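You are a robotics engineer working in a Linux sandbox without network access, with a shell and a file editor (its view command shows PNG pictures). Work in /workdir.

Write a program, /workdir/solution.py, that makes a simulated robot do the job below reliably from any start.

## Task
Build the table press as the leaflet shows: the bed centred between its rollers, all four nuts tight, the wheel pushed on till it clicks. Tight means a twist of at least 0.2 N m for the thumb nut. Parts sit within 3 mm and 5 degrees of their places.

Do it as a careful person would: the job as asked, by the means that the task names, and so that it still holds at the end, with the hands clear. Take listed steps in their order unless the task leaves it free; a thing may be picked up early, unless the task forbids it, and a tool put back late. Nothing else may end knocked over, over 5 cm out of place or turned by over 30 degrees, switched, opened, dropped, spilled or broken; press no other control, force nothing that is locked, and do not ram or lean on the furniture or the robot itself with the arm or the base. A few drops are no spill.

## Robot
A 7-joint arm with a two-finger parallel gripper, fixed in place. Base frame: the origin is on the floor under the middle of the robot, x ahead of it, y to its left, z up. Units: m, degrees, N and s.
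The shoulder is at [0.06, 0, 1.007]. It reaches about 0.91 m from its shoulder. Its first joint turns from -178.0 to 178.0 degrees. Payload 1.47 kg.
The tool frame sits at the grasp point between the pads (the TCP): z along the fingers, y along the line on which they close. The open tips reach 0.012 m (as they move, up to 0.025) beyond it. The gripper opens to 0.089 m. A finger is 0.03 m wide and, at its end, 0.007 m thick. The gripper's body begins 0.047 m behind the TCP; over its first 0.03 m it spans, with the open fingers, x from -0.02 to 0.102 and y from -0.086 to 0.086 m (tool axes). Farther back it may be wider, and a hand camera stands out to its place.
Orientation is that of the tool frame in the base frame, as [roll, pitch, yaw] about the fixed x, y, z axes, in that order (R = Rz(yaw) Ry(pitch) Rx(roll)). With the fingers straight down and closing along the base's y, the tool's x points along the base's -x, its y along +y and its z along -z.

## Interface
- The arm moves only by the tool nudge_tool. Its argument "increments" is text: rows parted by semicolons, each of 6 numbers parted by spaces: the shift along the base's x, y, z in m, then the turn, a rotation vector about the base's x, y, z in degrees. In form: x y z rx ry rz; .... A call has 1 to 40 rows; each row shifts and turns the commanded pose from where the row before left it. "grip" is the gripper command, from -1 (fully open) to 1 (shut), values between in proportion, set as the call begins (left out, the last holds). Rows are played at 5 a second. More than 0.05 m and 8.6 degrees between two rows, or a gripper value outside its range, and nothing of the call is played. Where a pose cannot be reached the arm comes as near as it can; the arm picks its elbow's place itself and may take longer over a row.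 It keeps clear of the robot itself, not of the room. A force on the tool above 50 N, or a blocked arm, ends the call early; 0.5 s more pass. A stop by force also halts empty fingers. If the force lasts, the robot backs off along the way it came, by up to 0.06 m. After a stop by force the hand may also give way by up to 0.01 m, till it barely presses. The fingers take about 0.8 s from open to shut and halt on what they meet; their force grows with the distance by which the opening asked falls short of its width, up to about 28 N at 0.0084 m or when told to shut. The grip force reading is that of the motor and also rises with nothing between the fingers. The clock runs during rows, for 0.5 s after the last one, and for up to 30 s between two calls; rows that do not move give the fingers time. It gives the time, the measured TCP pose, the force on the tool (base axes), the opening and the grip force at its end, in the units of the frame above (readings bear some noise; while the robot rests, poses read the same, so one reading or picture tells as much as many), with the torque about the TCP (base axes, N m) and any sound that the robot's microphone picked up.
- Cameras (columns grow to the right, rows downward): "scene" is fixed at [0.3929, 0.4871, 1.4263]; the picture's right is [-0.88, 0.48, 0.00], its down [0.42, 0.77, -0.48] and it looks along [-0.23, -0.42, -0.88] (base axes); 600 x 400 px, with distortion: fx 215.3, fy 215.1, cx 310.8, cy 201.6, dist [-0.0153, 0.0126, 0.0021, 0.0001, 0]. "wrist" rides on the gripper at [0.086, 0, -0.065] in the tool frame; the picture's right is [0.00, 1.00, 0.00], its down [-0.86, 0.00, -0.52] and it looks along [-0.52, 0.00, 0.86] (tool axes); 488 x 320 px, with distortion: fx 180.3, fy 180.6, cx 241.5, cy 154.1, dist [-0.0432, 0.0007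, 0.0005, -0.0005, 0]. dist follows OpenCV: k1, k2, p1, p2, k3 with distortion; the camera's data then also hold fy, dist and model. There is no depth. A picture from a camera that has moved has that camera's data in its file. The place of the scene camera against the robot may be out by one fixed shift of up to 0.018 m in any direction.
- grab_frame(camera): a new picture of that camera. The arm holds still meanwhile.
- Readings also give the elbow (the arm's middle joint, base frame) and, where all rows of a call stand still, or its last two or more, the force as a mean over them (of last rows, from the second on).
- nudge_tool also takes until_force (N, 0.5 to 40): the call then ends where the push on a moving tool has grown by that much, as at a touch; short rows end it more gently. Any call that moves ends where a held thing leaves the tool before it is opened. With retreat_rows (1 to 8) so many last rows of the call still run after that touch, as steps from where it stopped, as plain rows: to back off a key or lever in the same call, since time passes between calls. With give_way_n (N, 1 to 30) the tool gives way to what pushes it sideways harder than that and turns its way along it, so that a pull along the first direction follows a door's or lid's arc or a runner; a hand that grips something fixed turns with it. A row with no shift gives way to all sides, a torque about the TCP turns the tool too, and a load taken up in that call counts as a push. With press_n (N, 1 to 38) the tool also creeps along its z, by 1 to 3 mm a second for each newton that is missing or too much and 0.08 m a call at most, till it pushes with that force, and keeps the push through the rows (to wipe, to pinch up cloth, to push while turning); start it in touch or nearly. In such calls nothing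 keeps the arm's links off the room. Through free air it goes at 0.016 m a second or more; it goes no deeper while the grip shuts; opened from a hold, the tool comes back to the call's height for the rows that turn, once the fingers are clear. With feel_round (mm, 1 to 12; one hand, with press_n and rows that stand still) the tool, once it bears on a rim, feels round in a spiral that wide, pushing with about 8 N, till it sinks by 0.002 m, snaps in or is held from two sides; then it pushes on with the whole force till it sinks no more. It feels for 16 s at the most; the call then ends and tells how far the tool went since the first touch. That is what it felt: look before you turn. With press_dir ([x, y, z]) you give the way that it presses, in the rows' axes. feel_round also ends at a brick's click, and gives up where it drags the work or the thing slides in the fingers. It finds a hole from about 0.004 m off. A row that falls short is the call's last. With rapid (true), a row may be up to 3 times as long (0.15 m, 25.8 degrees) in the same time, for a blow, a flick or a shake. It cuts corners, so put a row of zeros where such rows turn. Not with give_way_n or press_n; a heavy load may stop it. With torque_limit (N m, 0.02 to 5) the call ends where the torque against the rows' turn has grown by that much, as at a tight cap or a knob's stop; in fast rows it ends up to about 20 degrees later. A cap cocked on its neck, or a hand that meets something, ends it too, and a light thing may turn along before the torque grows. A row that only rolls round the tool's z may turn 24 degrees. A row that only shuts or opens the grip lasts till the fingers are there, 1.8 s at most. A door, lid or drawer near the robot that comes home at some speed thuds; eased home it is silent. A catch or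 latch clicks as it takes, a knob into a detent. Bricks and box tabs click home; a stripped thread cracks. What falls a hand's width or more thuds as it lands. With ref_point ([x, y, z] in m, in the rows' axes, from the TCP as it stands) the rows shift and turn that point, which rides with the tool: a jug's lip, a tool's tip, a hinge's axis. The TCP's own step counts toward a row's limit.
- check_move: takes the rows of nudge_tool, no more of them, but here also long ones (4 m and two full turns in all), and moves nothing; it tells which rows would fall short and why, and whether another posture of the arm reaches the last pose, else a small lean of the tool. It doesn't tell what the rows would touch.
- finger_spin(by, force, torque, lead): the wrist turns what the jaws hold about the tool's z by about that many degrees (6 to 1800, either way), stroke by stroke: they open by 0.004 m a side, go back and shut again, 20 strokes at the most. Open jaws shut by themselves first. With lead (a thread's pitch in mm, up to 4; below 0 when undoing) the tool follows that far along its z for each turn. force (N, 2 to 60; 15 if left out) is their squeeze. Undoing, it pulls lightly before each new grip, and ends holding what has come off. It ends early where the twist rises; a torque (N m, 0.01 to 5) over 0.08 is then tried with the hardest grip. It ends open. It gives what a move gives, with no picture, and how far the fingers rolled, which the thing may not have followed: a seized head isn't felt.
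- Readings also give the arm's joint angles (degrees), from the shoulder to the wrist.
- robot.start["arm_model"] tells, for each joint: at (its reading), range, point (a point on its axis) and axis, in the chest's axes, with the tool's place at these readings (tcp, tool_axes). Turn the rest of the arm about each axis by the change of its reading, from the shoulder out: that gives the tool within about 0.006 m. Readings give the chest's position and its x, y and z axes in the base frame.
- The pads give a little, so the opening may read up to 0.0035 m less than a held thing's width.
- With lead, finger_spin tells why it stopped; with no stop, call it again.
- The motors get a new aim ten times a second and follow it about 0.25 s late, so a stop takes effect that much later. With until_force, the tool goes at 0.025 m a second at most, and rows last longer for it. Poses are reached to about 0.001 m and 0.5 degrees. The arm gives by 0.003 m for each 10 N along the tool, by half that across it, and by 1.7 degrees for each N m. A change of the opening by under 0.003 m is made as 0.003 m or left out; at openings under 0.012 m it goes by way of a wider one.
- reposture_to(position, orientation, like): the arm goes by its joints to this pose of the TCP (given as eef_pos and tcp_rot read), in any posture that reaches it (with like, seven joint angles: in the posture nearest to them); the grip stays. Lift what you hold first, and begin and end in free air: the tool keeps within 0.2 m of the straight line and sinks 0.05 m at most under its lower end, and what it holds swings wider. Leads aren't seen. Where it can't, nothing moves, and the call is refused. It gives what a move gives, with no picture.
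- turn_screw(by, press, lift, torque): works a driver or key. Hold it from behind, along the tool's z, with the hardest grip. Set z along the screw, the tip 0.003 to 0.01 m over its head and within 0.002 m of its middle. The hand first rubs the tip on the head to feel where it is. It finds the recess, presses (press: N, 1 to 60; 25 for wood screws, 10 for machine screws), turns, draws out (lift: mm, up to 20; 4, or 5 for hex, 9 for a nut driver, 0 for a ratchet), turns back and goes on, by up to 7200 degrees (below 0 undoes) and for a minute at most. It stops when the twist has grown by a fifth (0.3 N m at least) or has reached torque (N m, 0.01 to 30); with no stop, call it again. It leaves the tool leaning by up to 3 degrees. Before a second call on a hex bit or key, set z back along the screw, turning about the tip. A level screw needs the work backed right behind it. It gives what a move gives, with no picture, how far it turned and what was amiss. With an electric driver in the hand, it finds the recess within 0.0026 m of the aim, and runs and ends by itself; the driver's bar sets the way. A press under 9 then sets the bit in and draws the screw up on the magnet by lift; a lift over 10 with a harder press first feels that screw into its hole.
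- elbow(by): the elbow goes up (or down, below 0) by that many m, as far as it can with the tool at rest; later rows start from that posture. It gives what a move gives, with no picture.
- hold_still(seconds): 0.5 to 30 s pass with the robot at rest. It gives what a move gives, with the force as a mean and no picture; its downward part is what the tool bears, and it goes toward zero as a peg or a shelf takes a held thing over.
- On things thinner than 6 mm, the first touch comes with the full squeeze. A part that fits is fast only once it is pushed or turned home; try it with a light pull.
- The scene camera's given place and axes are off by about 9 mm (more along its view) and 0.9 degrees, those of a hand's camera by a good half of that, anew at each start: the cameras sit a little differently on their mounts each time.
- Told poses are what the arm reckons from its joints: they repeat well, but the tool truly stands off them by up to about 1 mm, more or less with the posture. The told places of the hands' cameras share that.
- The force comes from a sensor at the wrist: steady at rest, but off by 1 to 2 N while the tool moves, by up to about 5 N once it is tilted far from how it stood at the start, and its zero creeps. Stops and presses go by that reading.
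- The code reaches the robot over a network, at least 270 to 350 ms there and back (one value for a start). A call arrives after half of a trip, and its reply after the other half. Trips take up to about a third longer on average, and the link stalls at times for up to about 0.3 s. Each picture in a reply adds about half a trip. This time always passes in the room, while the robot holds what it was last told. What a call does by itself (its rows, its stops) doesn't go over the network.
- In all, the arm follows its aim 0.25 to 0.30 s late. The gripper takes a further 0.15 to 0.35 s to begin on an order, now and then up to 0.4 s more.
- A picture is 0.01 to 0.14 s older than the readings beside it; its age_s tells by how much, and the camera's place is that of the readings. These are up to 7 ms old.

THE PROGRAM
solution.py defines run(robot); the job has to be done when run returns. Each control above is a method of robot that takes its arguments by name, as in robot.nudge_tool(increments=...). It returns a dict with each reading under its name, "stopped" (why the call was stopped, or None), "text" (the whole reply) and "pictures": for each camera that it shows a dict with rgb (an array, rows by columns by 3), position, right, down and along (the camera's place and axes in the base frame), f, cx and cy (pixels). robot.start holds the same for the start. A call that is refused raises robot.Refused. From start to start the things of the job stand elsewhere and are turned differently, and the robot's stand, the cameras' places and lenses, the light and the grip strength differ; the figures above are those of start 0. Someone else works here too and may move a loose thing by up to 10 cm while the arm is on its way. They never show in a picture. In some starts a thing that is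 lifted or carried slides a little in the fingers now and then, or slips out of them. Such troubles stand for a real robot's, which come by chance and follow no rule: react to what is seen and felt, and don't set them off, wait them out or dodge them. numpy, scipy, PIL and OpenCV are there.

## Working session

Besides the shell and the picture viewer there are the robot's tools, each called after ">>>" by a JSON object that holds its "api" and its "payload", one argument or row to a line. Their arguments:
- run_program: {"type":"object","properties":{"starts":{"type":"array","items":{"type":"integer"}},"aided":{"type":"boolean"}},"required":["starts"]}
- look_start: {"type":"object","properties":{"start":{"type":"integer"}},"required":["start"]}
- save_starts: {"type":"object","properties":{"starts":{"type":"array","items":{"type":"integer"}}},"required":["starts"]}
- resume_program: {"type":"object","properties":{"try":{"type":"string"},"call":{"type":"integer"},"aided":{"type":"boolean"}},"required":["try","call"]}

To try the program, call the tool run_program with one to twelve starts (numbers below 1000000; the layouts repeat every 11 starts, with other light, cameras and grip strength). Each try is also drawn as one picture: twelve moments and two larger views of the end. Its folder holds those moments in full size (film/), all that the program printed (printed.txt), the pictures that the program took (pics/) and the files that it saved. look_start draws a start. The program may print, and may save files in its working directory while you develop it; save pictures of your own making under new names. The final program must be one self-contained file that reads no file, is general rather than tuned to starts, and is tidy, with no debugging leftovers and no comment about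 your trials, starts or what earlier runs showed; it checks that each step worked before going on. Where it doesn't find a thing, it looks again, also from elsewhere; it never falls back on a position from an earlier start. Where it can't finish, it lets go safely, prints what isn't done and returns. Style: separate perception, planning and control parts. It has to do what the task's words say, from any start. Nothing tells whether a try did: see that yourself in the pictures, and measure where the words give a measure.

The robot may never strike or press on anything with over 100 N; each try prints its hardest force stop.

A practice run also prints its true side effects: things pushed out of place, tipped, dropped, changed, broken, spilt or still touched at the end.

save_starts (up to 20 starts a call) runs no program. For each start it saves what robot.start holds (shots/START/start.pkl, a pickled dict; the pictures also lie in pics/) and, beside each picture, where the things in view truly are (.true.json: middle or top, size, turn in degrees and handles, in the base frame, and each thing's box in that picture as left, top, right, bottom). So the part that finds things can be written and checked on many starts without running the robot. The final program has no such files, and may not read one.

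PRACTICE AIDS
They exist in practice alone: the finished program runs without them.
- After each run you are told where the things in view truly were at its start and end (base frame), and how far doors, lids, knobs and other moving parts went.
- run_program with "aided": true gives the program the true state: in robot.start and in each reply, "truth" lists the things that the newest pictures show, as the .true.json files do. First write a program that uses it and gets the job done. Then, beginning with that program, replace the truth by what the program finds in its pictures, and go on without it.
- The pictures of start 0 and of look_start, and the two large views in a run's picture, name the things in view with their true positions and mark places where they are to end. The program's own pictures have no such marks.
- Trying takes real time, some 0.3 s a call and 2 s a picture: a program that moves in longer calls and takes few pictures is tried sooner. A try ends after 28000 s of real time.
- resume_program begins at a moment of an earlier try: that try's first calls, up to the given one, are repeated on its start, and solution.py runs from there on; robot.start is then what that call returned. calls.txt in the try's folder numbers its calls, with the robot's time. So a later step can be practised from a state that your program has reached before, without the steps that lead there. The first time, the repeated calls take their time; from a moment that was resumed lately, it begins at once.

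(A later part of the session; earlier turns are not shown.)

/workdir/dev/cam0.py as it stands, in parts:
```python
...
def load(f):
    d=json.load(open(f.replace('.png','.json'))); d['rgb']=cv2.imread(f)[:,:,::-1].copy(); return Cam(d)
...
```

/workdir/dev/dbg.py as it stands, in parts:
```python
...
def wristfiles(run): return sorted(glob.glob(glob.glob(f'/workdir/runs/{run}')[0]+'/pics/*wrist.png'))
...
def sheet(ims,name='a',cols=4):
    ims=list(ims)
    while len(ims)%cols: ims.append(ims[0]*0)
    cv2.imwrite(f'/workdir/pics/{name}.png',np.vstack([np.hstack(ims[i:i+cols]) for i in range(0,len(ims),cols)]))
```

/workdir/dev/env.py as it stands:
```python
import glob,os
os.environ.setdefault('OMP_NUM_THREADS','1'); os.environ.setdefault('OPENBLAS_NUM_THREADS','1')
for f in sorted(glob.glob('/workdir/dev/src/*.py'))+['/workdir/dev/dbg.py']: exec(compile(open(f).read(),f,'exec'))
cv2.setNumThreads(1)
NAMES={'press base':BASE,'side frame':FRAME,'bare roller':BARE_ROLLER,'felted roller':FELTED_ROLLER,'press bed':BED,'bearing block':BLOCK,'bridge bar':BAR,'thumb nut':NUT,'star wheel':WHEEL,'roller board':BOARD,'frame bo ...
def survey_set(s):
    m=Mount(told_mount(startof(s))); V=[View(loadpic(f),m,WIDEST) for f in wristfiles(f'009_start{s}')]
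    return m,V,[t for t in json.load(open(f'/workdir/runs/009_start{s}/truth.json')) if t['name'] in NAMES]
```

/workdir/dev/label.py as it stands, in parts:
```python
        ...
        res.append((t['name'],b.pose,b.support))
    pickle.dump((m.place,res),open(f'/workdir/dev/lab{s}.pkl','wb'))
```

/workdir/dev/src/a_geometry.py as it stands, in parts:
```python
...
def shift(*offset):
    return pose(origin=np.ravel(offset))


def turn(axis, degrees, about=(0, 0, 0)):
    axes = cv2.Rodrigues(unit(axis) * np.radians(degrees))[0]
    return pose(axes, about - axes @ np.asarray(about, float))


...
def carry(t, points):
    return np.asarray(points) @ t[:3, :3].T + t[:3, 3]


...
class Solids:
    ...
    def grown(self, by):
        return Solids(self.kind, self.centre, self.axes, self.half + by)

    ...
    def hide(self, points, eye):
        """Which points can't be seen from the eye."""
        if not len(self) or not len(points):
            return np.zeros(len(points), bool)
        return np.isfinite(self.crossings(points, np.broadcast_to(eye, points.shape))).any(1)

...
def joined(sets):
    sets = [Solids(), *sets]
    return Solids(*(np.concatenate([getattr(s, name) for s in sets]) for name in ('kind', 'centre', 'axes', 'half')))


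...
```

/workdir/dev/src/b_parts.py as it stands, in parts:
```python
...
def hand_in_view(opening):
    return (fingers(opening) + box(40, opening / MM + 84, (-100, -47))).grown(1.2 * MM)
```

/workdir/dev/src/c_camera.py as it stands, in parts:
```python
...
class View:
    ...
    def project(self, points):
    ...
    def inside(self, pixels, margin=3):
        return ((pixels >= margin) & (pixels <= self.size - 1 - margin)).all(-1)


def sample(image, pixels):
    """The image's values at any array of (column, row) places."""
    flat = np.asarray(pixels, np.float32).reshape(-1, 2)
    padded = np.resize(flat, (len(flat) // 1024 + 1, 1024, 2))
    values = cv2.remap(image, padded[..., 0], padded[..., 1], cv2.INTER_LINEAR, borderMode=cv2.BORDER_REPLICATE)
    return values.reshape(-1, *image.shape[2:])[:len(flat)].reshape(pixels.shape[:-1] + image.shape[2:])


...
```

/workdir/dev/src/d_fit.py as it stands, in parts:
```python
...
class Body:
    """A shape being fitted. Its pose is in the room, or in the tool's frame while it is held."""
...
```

```bash
cd /workdir && python3 -c "
import json
t=json.load(open('runs/009_start2/truth.json'))
print(type(t), len(t))
print(json.dumps(t)[:3000])
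"; ls runs/009_start2 runs/009_start2/pics | head -60; ls runs
```

```text
<class 'list'> 18
[{"name": "press base", "centre": [0.517, 0.425, 0.805], "size": [0.17, 0.15, 0.129], "yaw": 131.0, "tilt": 0, "foot_top_z": [0.74, 0.869]}, {"name": "side frame", "centre": [0.211, 0.81, 0.785], "size": [0.027, 0.108, 0.09], "yaw": 88.0, "tilt": 0, "foot_top_z": [0.74, 0.83]}, {"name": "side frame", "centre": [0.083, 0.706, 0.785], "size": [0.027, 0.108, 0.09], "yaw": -164.0, "tilt": 0, "foot_top_z": [0.74, 0.83]}, {"name": "bare roller", "centre": [0.56, 0.112, 0.764], "size": [0.032, 0.032, 0.156], "yaw": 45.0, "tilt": 90, "foot_top_z": [0.748, 0.78]}, {"name": "felted roller", "centre": [0.616, 0.154, 0.764], "size": [0.032, 0.032, 0.176], "yaw": 45.0, "tilt": 90, "foot_top_z": [0.748, 0.78]}, {"name": "press bed", "centre": [0.282, 0.566, 0.772], "size": [0.112, 0.19, 0.024], "yaw": -45.0, "tilt": 0, "foot_top_z": [0.76, 0.784]}, {"name": "bearing block", "centre": [0.63, 0.375, 0.751], "size": [0.023, 0.022, 0.022], "yaw": -137.0, "tilt": 90, "foot_top_z": [0.74, 0.762]}, {"name": "bridge bar", "centre": [0.191, 0.428, 0.759], "size": [0.016, 0.108, 0.026], "yaw": -115.0, "tilt": 16, "foot_top_z": [0.74, 0.779]}, {"name": "bearing block", "centre": [0.798, 0.448, 0.751], "size": [0.023, 0.022, 0.022], "yaw": -42.0, "tilt": 0, "foot_top_z": [0.74, 0.762]}, {"name": "bridge bar", "centre": [0.413, 0.53, 0.761], "size": [0.016, 0.108, 0.026], "yaw": 160.0, "tilt": 0, "foot_top_z": [0.748, 0.774]}, {"name": "thumb nut", "centre": [0.698, 0.285, 0.755], "size": [0.027, 0.027, 0.015], "yaw": -45.0, "tilt": 0, "foot_top_z": [0.748, 0.763]}, {"name": "thumb nut", "centre": [0.645, 0.232, 0.755], "size": [0.027, 0.027, 0.015], "yaw": -45.0, "tilt": 0, "foot_top_z": [0.748, 0.763]},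 {"name": "thumb nut", "centre": [0.676, 0.16, 0.755], "size": [0.027, 0.027, 0.015], "yaw": 129.0, "tilt": 0, "foot_top_z": [0.748, 0.763]}, {"name": "thumb nut", "centre": [0.735, 0.125, 0.755], "size": [0.027, 0.027, 0.015], "yaw": -45.0, "tilt": 0, "foot_top_z": [0.748, 0.763]}, {"name": "star wheel", "centre": [0.77, 0.209, 0.765], "size": [0.084, 0.084, 0.034], "yaw": -45.0, "tilt": 0, "foot_top_z": [0.748, 0.782]}, {"name": "roller board", "centre": [0.655, 0.179, 0.747], "size": [0.27, 0.31, 0.015], "yaw": -45.0, "tilt": 0, "foot_top_z": [0.74, 0.755]}, {"name": "frame board", "centre": [0.274, 0.575, 0.753], "size": [0.27, 0.31, 0.026], "yaw": -45.0, "tilt": 0, "foot_top_z": [0.74, 0.766]}, {"name": "press leaflet", "centre": [0.614, 0.63, 0.873], "size": [0.42, 0.193, 0.265], "yaw": -43.0, "tilt": 0, "foot_top_z": [0.74, 1.005]}]
runs/009_start2:
calls.txt
film
film.png
pics
printed.txt
solution.py
truth.json

runs/009_start2/pics:
000_scene.json
000_scene.png
000_wrist.json
000_wrist.png
003_wrist.json
003_wrist.png
006_wrist.json
006_wrist.png
008_wrist.json
008_wrist.png
011_wrist.json
011_wrist.png
013_wrist.json
013_wrist.png
016_wrist.json
016_wrist.png
018_wrist.json
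018_wrist.png
021_wrist.json
021_wrist.png
023_wrist.json
023_wrist.png
027_wrist.json
027_wrist.png
030_wrist.json
030_wrist.png
032_wrist.json
032_wrist.png
035_wrist.json
035_wrist.png
037_wrist.json
037_wrist.png
040_wrist.json
040_wrist.png
042_wrist.json
042_wrist.png
045_wrist.json
045_wrist.png
002_start6
003_start6
004_start6
005_start6
006_start6
007_start6
008_start9
009_start0
009_start1
009_start10
009_start2
009_start3
009_start4
009_start5
009_start6
009_start7
009_start8
009_start9
```

```bash
cd /workdir/dev && cat > t1.py <<'E'
exec(open('/workdir/dev/env.py').read())
s=int(sys.argv[1])
fs=wristfiles(f'009_start{s}')
ims=[cv2.imread(f) for f in fs[1:10]]
sheet(ims,cols=3)
E
python3 t1.py 2; (python3 label.py 0 1 3 4 5 > /tmp/l1.txt &  python3 label.py 6 8 9 10 2 7 > /tmp/l2.txt; wait; cat /tmp/l1.txt /tmp/l2.txt)
```

```text
0 mount [-0.8  2.5 10.5] [-0.25  0.09 -0.24] base [0.4152 0.4117 0.7402] 0.71 0.7
1 mount [-1.  -6.3 -4.3] [ 0.13 -0.1   0.19] base [0.3809 0.2728 0.7401] 0.59 0.7
3 mount [-3.  -2.6  6.2] [-0.52  0.01 -0.37] base [0.4942 0.3296 0.7403] 0.63 0.7
4 mount [ 1.6  6.3 -0.2] [ 0.25 -0.01 -0.14] base [0.4698 0.3466 0.7406] 0.63 0.7
5 mount [ 0.2 -1.1  0.4] [ 0.18  0.15 -0.04] base [0.4526 0.3944 0.74  ] 0.7 0.7
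6 mount [-0.1 -0.6 -3.8] [-0.1   0.07  0.33] base [0.375  0.3788 0.74  ] 0.64 0.7
8 mount [ 4.5 -0.4 -4.5] [0.11 0.52 0.39] base [0.4973 0.4293 0.7395] 0.7 0.7
9 mount [0.8 0.8 3.3] [0.13 0.05 0.11] base [0.4392 0.4461 0.7399] 0.68 0.7
10 mount [-0.6  0.2 -9.3] [-0.21  0.12 -0.02] base [0.463  0.3177 0.7401] 0.66 0.7
2 mount [-1.9  5.1  3.4] [-0.7  -0.03 -0.18] base [0.5175 0.4237 0.7401] 0.54 0.7
7 mount [-0.6  0.   0.9] [0.33 0.   0.27] base [0.3707 0.3562 0.7401] 0.62 0.7
```

View /workdir/pics/a.png

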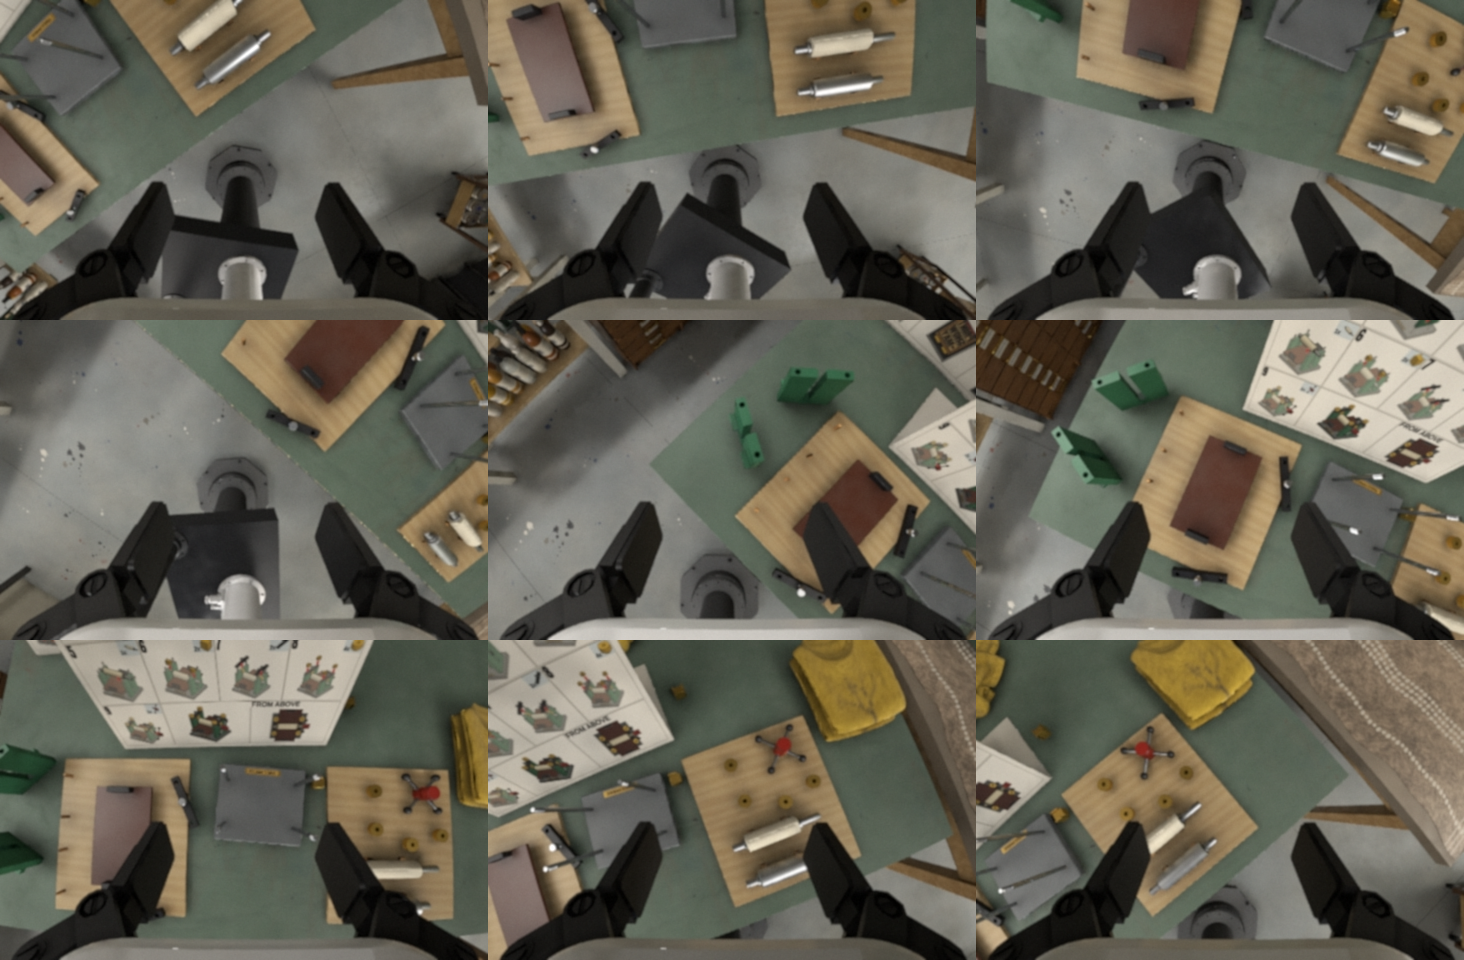

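```bash
cd /workdir/dev && ls lab*.pkl && cat > t1.py <<'E'
exec(open('/workdir/dev/env.py').read())
ims=[cv2.imread(wristfiles(f'009_start{s}')[7]) for s in range(11)]
sheet(ims,cols=3)
E
python3 t1.py
```

```text
lab0.pkl
lab1.pkl
lab10.pkl
lab2.pkl
lab3.pkl
lab4.pkl
lab5.pkl
lab6.pkl
lab7.pkl
lab8.pkl
lab9.pkl
```

View /workdir/pics/a.png

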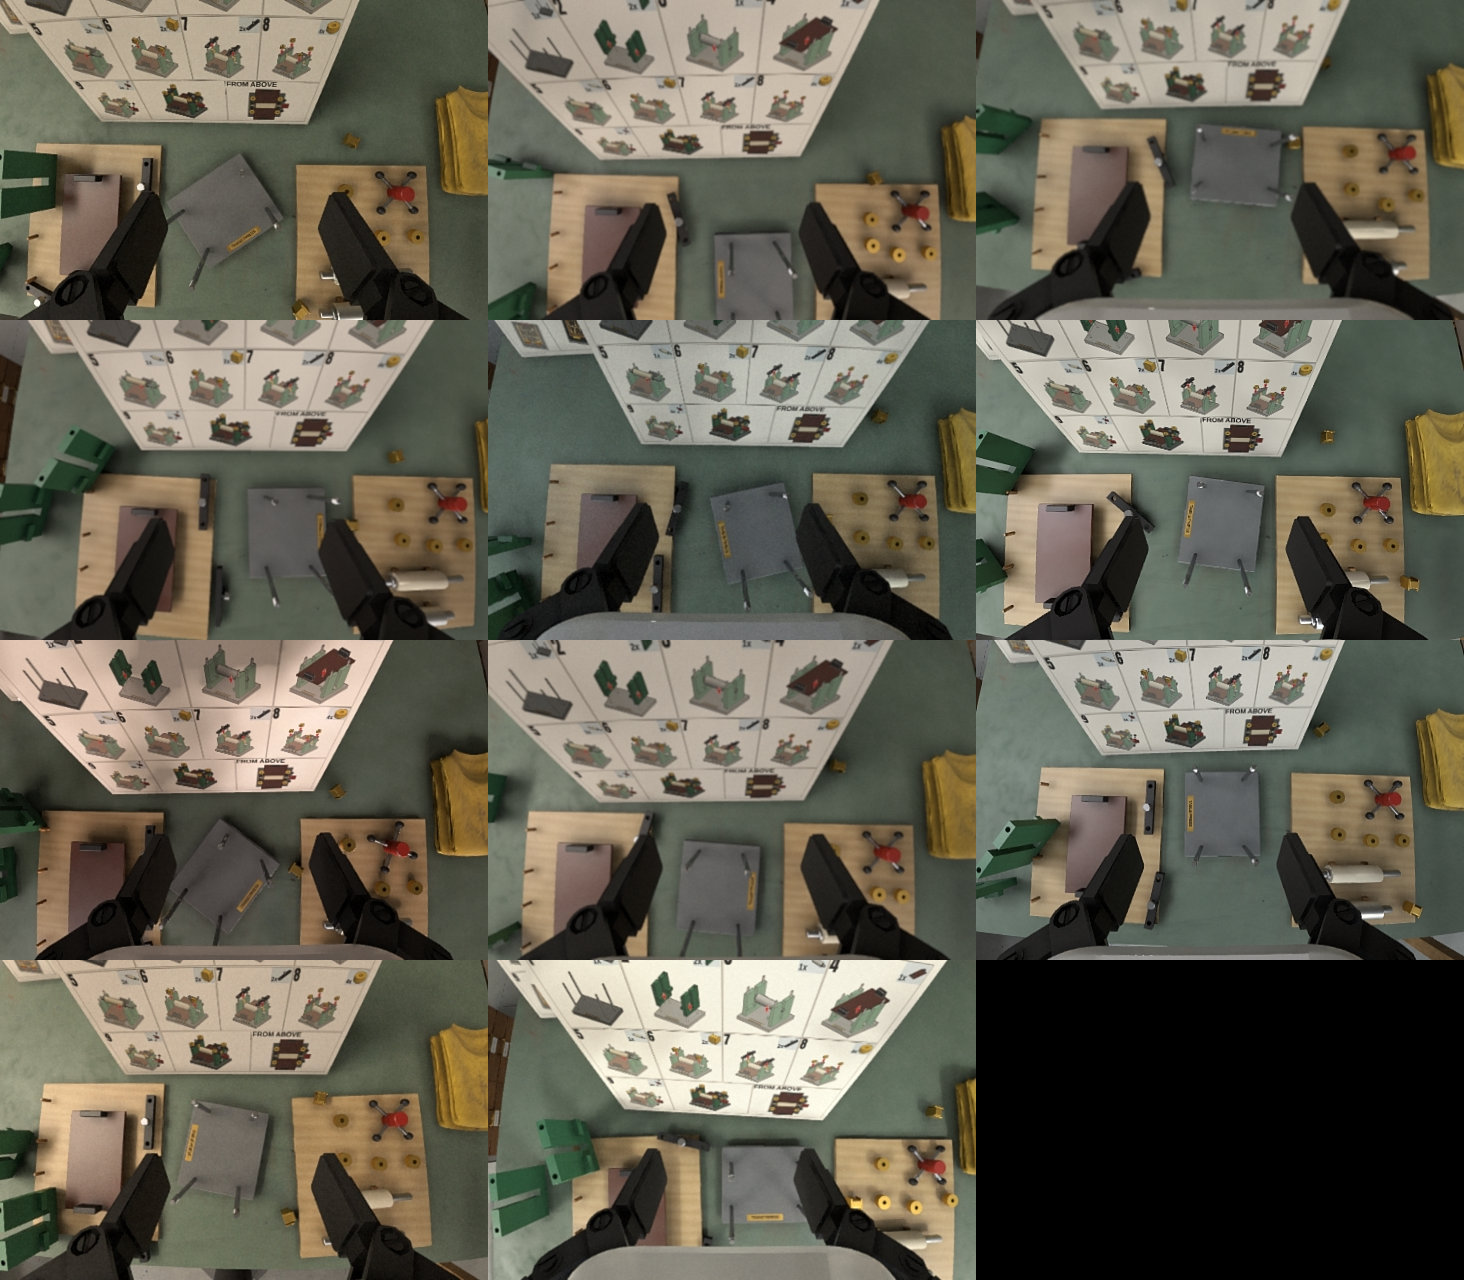

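```bash
cd /workdir/dev && cat > t2.py <<'E'
exec(open('/workdir/dev/env.py').read())
import matplotlib; matplotlib.use('Agg'); import matplotlib.pyplot as plt
rng=np.random.default_rng(0)
def inner(sw,n=60):
    i=rng.integers(len(sw),size=n); p=rng.uniform(-0.6,0.6,(n,3))*sw.half[i]
    return sw.centre[i]+np.einsum('nij,nj->ni',sw.axes[i],p)
def feat(rgb):
    l=np.log(rgb+8); return np.stack([l.mean(-1),l[...,0]-l[...,1],l[...,1]-l[...,2]],-1)
D={}
for s in range(11):
    m,V,th=survey_set(s); m.place,res=pickle.load(open(f'lab{s}.pkl','rb'))
    allS=[NAMES[n].shape.solids.at(T) for n,T,_ in res]
    # bench reference: points in a band
    a=rng.uniform(5,90,1500); r=rng.uniform(0.42,0.8,1500); P=np.c_[0.06+r*np.cos(np.radians(a)),r*np.sin(np.radians(a)),0*r+0.74]
    for vi,v in enumerate(V[1:10]):
        H=hand_in_view(WIDEST).grown(0.004).at(v.tool); F=feat(cv2.GaussianBlur(v.rgb,(0,0),0.7))
        u=v.project(P); ok=v.inside(u,3)&~(H+joined(allS).grown(0.003)).hide(P,v.eye)
        D.setdefault(('table',s),[]).append(sample(F,u[ok]))
        ok=v.inside(u,3)&~H.hide(P,v.eye)
        D.setdefault(('all',s),[]).append(sample(F,u[ok]))
        for k,(n,T,sup) in enumerate(res):
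            p=carry(T,inner(NAMES[n].swatch)); u=v.project(p)
            oth=joined([x for j,x in enumerate(allS) if j!=k and not (NAMES[res[j][0]] is BOARD)])
            ok=v.inside(u,3)&~(H+oth.grown(0.001)).hide(p,v.eye)
            D.setdefault((NAMES[n].name,s),[]).append(sample(F,u[ok]))
D={k:np.concatenate(v) for k,v in D.items()}
pickle.dump(D,open('col.pkl','wb'))
names=sorted({k[0] for k in D})
for s in range(11): print(s,'table',np.median(D['table',s],0).round(2),'all',np.median(D['all',s],0).round(2),'leaf',np.percentile(D['leaflet',s][:,0],70).round(2),np.median(D['leaflet',s],0).round(2),'wood',np.median(D['board',s],0).round(2))
fig,ax=plt.subplots(1,2,figsize=(16,8))
for j,n in enumerate(names):
    if n=='all': continue
    x=np.concatenate([D[n,s]-np.median(D['table',s],0) for s in range(11)]); print('%-14s'%n,len(x),np.percentile(x,[5,25,50,75,95],axis=0).T.round(2).tolist())
    x=x[rng.integers(len(x),size=700)]
    ax[0].scatter(x[:,1],x[:,2],s=4,label=n,color=plt.cm.tab20(j*2%20+(j*2//20))); ax[1].scatter(x[:,1]+x[:,2],x[:,0],s=4,color=plt.cm.tab20(j*2%20+(j*2//20)))
ax[0].legend(markerscale=4); plt.tight_layout(); plt.savefig('/workdir/pics/a.png',dpi=85)
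E
python3 t2.py
```

```text
Traceback (most recent call last):
  File "/workdir/dev/t2.py", line 2, in <module>
    import matplotlib; matplotlib.use('Agg'); import matplotlib.pyplot as plt
    ^^^^^^^^^^^^^^^^^
ModuleNotFoundError: No module named 'matplotlib'
```

```bash
cd /workdir/dev && python3 - <<'E'
s=open('t2.py').read()
s=s.replace("import matplotlib; matplotlib.use('Agg'); import matplotlib.pyplot as plt\n","")
s=s[:s.index("fig,ax")]+'''
im=np.full((700,1400,3),255,np.uint8)
cols=[(0,0,0),(128,128,128),(0,140,255),(60,60,160),(0,200,200),(255,0,255),(200,200,0),(255,128,0),(0,200,0),(0,0,255),(80,120,60),(200,0,100),(255,0,0)]
for j,n in enumerate([n for n in names if n!='all']):
    x=np.concatenate([D[n,s]-np.median(D['table',s],0) for s in range(11)]); print('%-14s'%n,len(x),np.percentile(x,[5,25,50,75,95],axis=0).T.round(2).tolist())
    x=x[rng.integers(len(x),size=700)]
    for a in x:
        cv2.circle(im,(int(250+a[1]*330),int(600-a[2]*450)),1,cols[j],-1); cv2.circle(im,(int(950+(a[1]+a[2])*250),int(300-a[0]*220)),1,cols[j],-1)
    cv2.putText(im,n,(5,15+16*j),0,0.5,cols[j],1)
cv2.imwrite('/workdir/pics/a.png',im)
'''
open('t2.py','w').write(s)
E
python3 t2.py
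```

```text
0 table [ 4.51 -0.06  0.2 ] all [4.6  0.08 0.21] leaf 5.17 [5.1  0.07 0.14] wood [4.68 0.2  0.37]
1 table [ 4.51 -0.06  0.13] all [4.61 0.09 0.14] leaf 5.24 [5.17 0.07 0.09] wood [4.66 0.2  0.3 ]
2 table [ 4.56 -0.1   0.14] all [4.62 0.04 0.15] leaf 5.24 [5.19 0.04 0.08] wood [4.67 0.17 0.32]
3 table [ 4.49 -0.07  0.14] all [4.57 0.07 0.16] leaf 5.23 [5.16 0.07 0.08] wood [4.69 0.2  0.32]
4 table [ 4.4  -0.15  0.1 ] all [ 4.47 -0.    0.11] leaf 5.22 [ 5.13 -0.01  0.05] wood [4.53 0.12 0.28]
5 table [ 4.59 -0.12  0.11] all [4.68 0.02 0.12] leaf 5.27 [5.17 0.02 0.06] wood [4.73 0.14 0.29]
6 table [ 4.26 -0.03  0.16] all [4.33 0.13 0.18] leaf 5.26 [5.18 0.11 0.09] wood [4.41 0.25 0.34]
7 table [ 4.5  -0.08  0.14] all [4.64 0.07 0.15] leaf 5.17 [5.11 0.06 0.08] wood [4.64 0.19 0.31]
8 table [ 4.49 -0.12  0.1 ] all [4.57 0.01 0.11] leaf 5.2 [5.1  0.01 0.04] wood [4.6  0.14 0.28]
9 table [ 4.67 -0.04  0.2 ] all [4.73 0.09 0.21] leaf 5.23 [5.15 0.1  0.14] wood [4.83 0.22 0.38]
10 table [ 4.55 -0.12  0.14] all [ 4.62 -0.    0.15] leaf 5.49 [5.44 0.01 0.07] wood [4.81 0.14 0.31]
bare roller    3186 [[-0.11, 0.02, 0.17, 0.43, 0.86], [0.09, 0.11, 0.12, 0.14, 0.16], [-0.14, -0.1, -0.08, -0.04, 0.01]]
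base           3698 [[-0.04, 0.05, 0.1, 0.15, 0.24], [0.08, 0.09, 0.09, 0.1, 0.11], [-0.13, -0.12, -0.12, -0.11, -0.1]]
bearing block  5699 [[-0.67, -0.4, -0.23, -0.07, 0.2], [0.19, 0.28, 0.31, 0.33, 0.41], [0.29, 0.48, 0.56, 0.62, 0.75]]
bed            3442 [[-0.46, -0.33, -0.21, 0.25, 0.43], [0.2, 0.25, 0.41, 0.48, 0.53], [-0.11, -0.08, -0.0, 0.05, 0.08]]
board          3434 [[-0.43, -0.03, 0.16, 0.28, 0.48], [0.23, 0.26, 0.27, 0.28, 0.29], [0.11, 0.16, 0.18, 0.19, 0.21]]
bridge bar     7114 [[-1.05, -0.81, -0.61, -0.3, 0.14], [0.1, 0.11, 0.13, 0.14, 0.18], [-0.13, -0.12, -0.1, -0.08, -0.02]]
felted roller  3621 [[0.3, 0.58, 0.68, 0.76, 0.94], [0.13, 0.14, 0.15, 0.16, 0.18], [-0.04, -0.02, -0.01, -0.0, 0.03]]
leaflet        1642 [[-0.19, 0.4, 0.65, 0.76, 0.97], [0.06, 0.13, 0.13, 0.14, 0.25], [-0.08, -0.06, -0.05, -0.04, 0.04]]
side frame     4142 [[-0.93, -0.66, -0.49, -0.22, 0.13], [-0.49, -0.43, -0.38, -0.33, -0.21], [0.11, 0.18, 0.22, 0.24, 0.28]]
star wheel     2789 [[-0.74, -0.54, -0.41, -0.31, -0.14], [0.92, 1.05, 1.12, 1.18, 1.24], [-0.01, 0.04, 0.07, 0.12, 0.17]]
table          25768 [[-0.36, -0.1, 0.0, 0.09, 0.24], [-0.03, -0.01, 0.0, 0.02, 0.06], [-0.03, -0.01, 0.0, 0.01, 0.03]]
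thumb nut      14350 [[-0.91, -0.42, -0.29, -0.17, 0.05], [0.31, 0.33, 0.34, 0.37, 0.42], [0.52, 0.56, 0.61, 0.68, 0.86]]
```

View /workdir/pics/a.png

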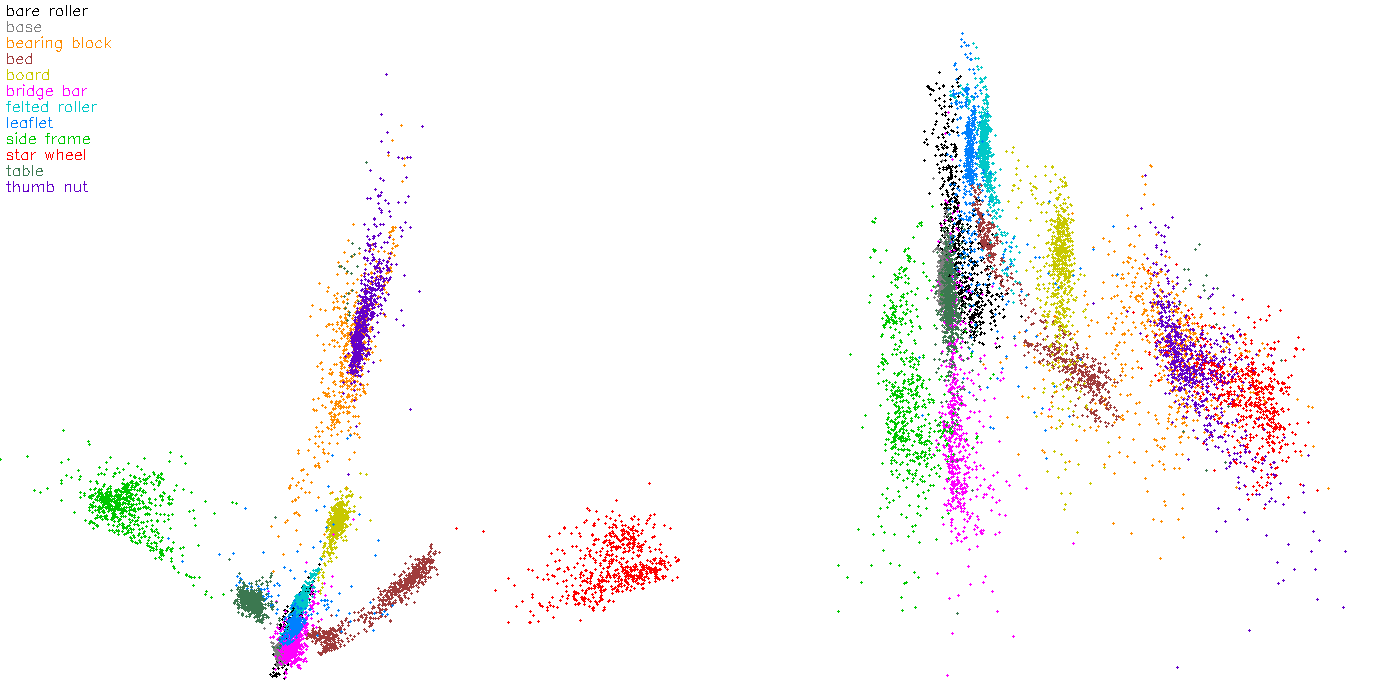

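```bash
cd /workdir/dev && cat > t3.py <<'E'
exec(open('/workdir/dev/env.py').read())
ims=[]
for s in (0,5,9,10):
    m,V,th=survey_set(s); m.place,res=pickle.load(open(f'lab{s}.pkl','rb'))
    b=[t for t in th if t['name']=='press base'][0]
    B=Body(BASE.shape,shift(*b['centre'][:2],0.74)@turn(Z,b['yaw']),(10,10,0.3,0.3,0.3,5)); fit([B],V[10:],reaches=(6,4,2.5))
    g=np.stack(np.meshgrid(np.arange(-100,100,0.5),np.arange(100,-100,-0.5)),-1)*MM
    P=carry(B.pose,np.dstack([g,np.full(g.shape[:2],0.014)]))
    v=V[10]; im=sample(v.rgb,v.project(P)).astype(np.uint8)[:,:,::-1].copy()
    for y in (-70,-60,-50): cv2.line(im,(0,200-2*y),(100,200-2*y),(255,0,255),1)
    for x in (-30,30): cv2.line(im,(200+2*x,360),(200+2*x,400),(255,0,255),1)
    l=np.log(sample(v.rgb,v.project(carry(B.pose,np.array([[x*MM,-0.057,0.014] for x in range(-25,25,3)]))))+8); print(np.median(l[:,0]-l[:,1]),np.median(l[:,1]-l[:,2]))
    ims.append(im)
sheet(ims)
E
python3 t3.py
```

```text
0.14877224 0.34821892
0.09306669 0.2373128
0.16787148 0.3584404
0.101192 0.28288984
```

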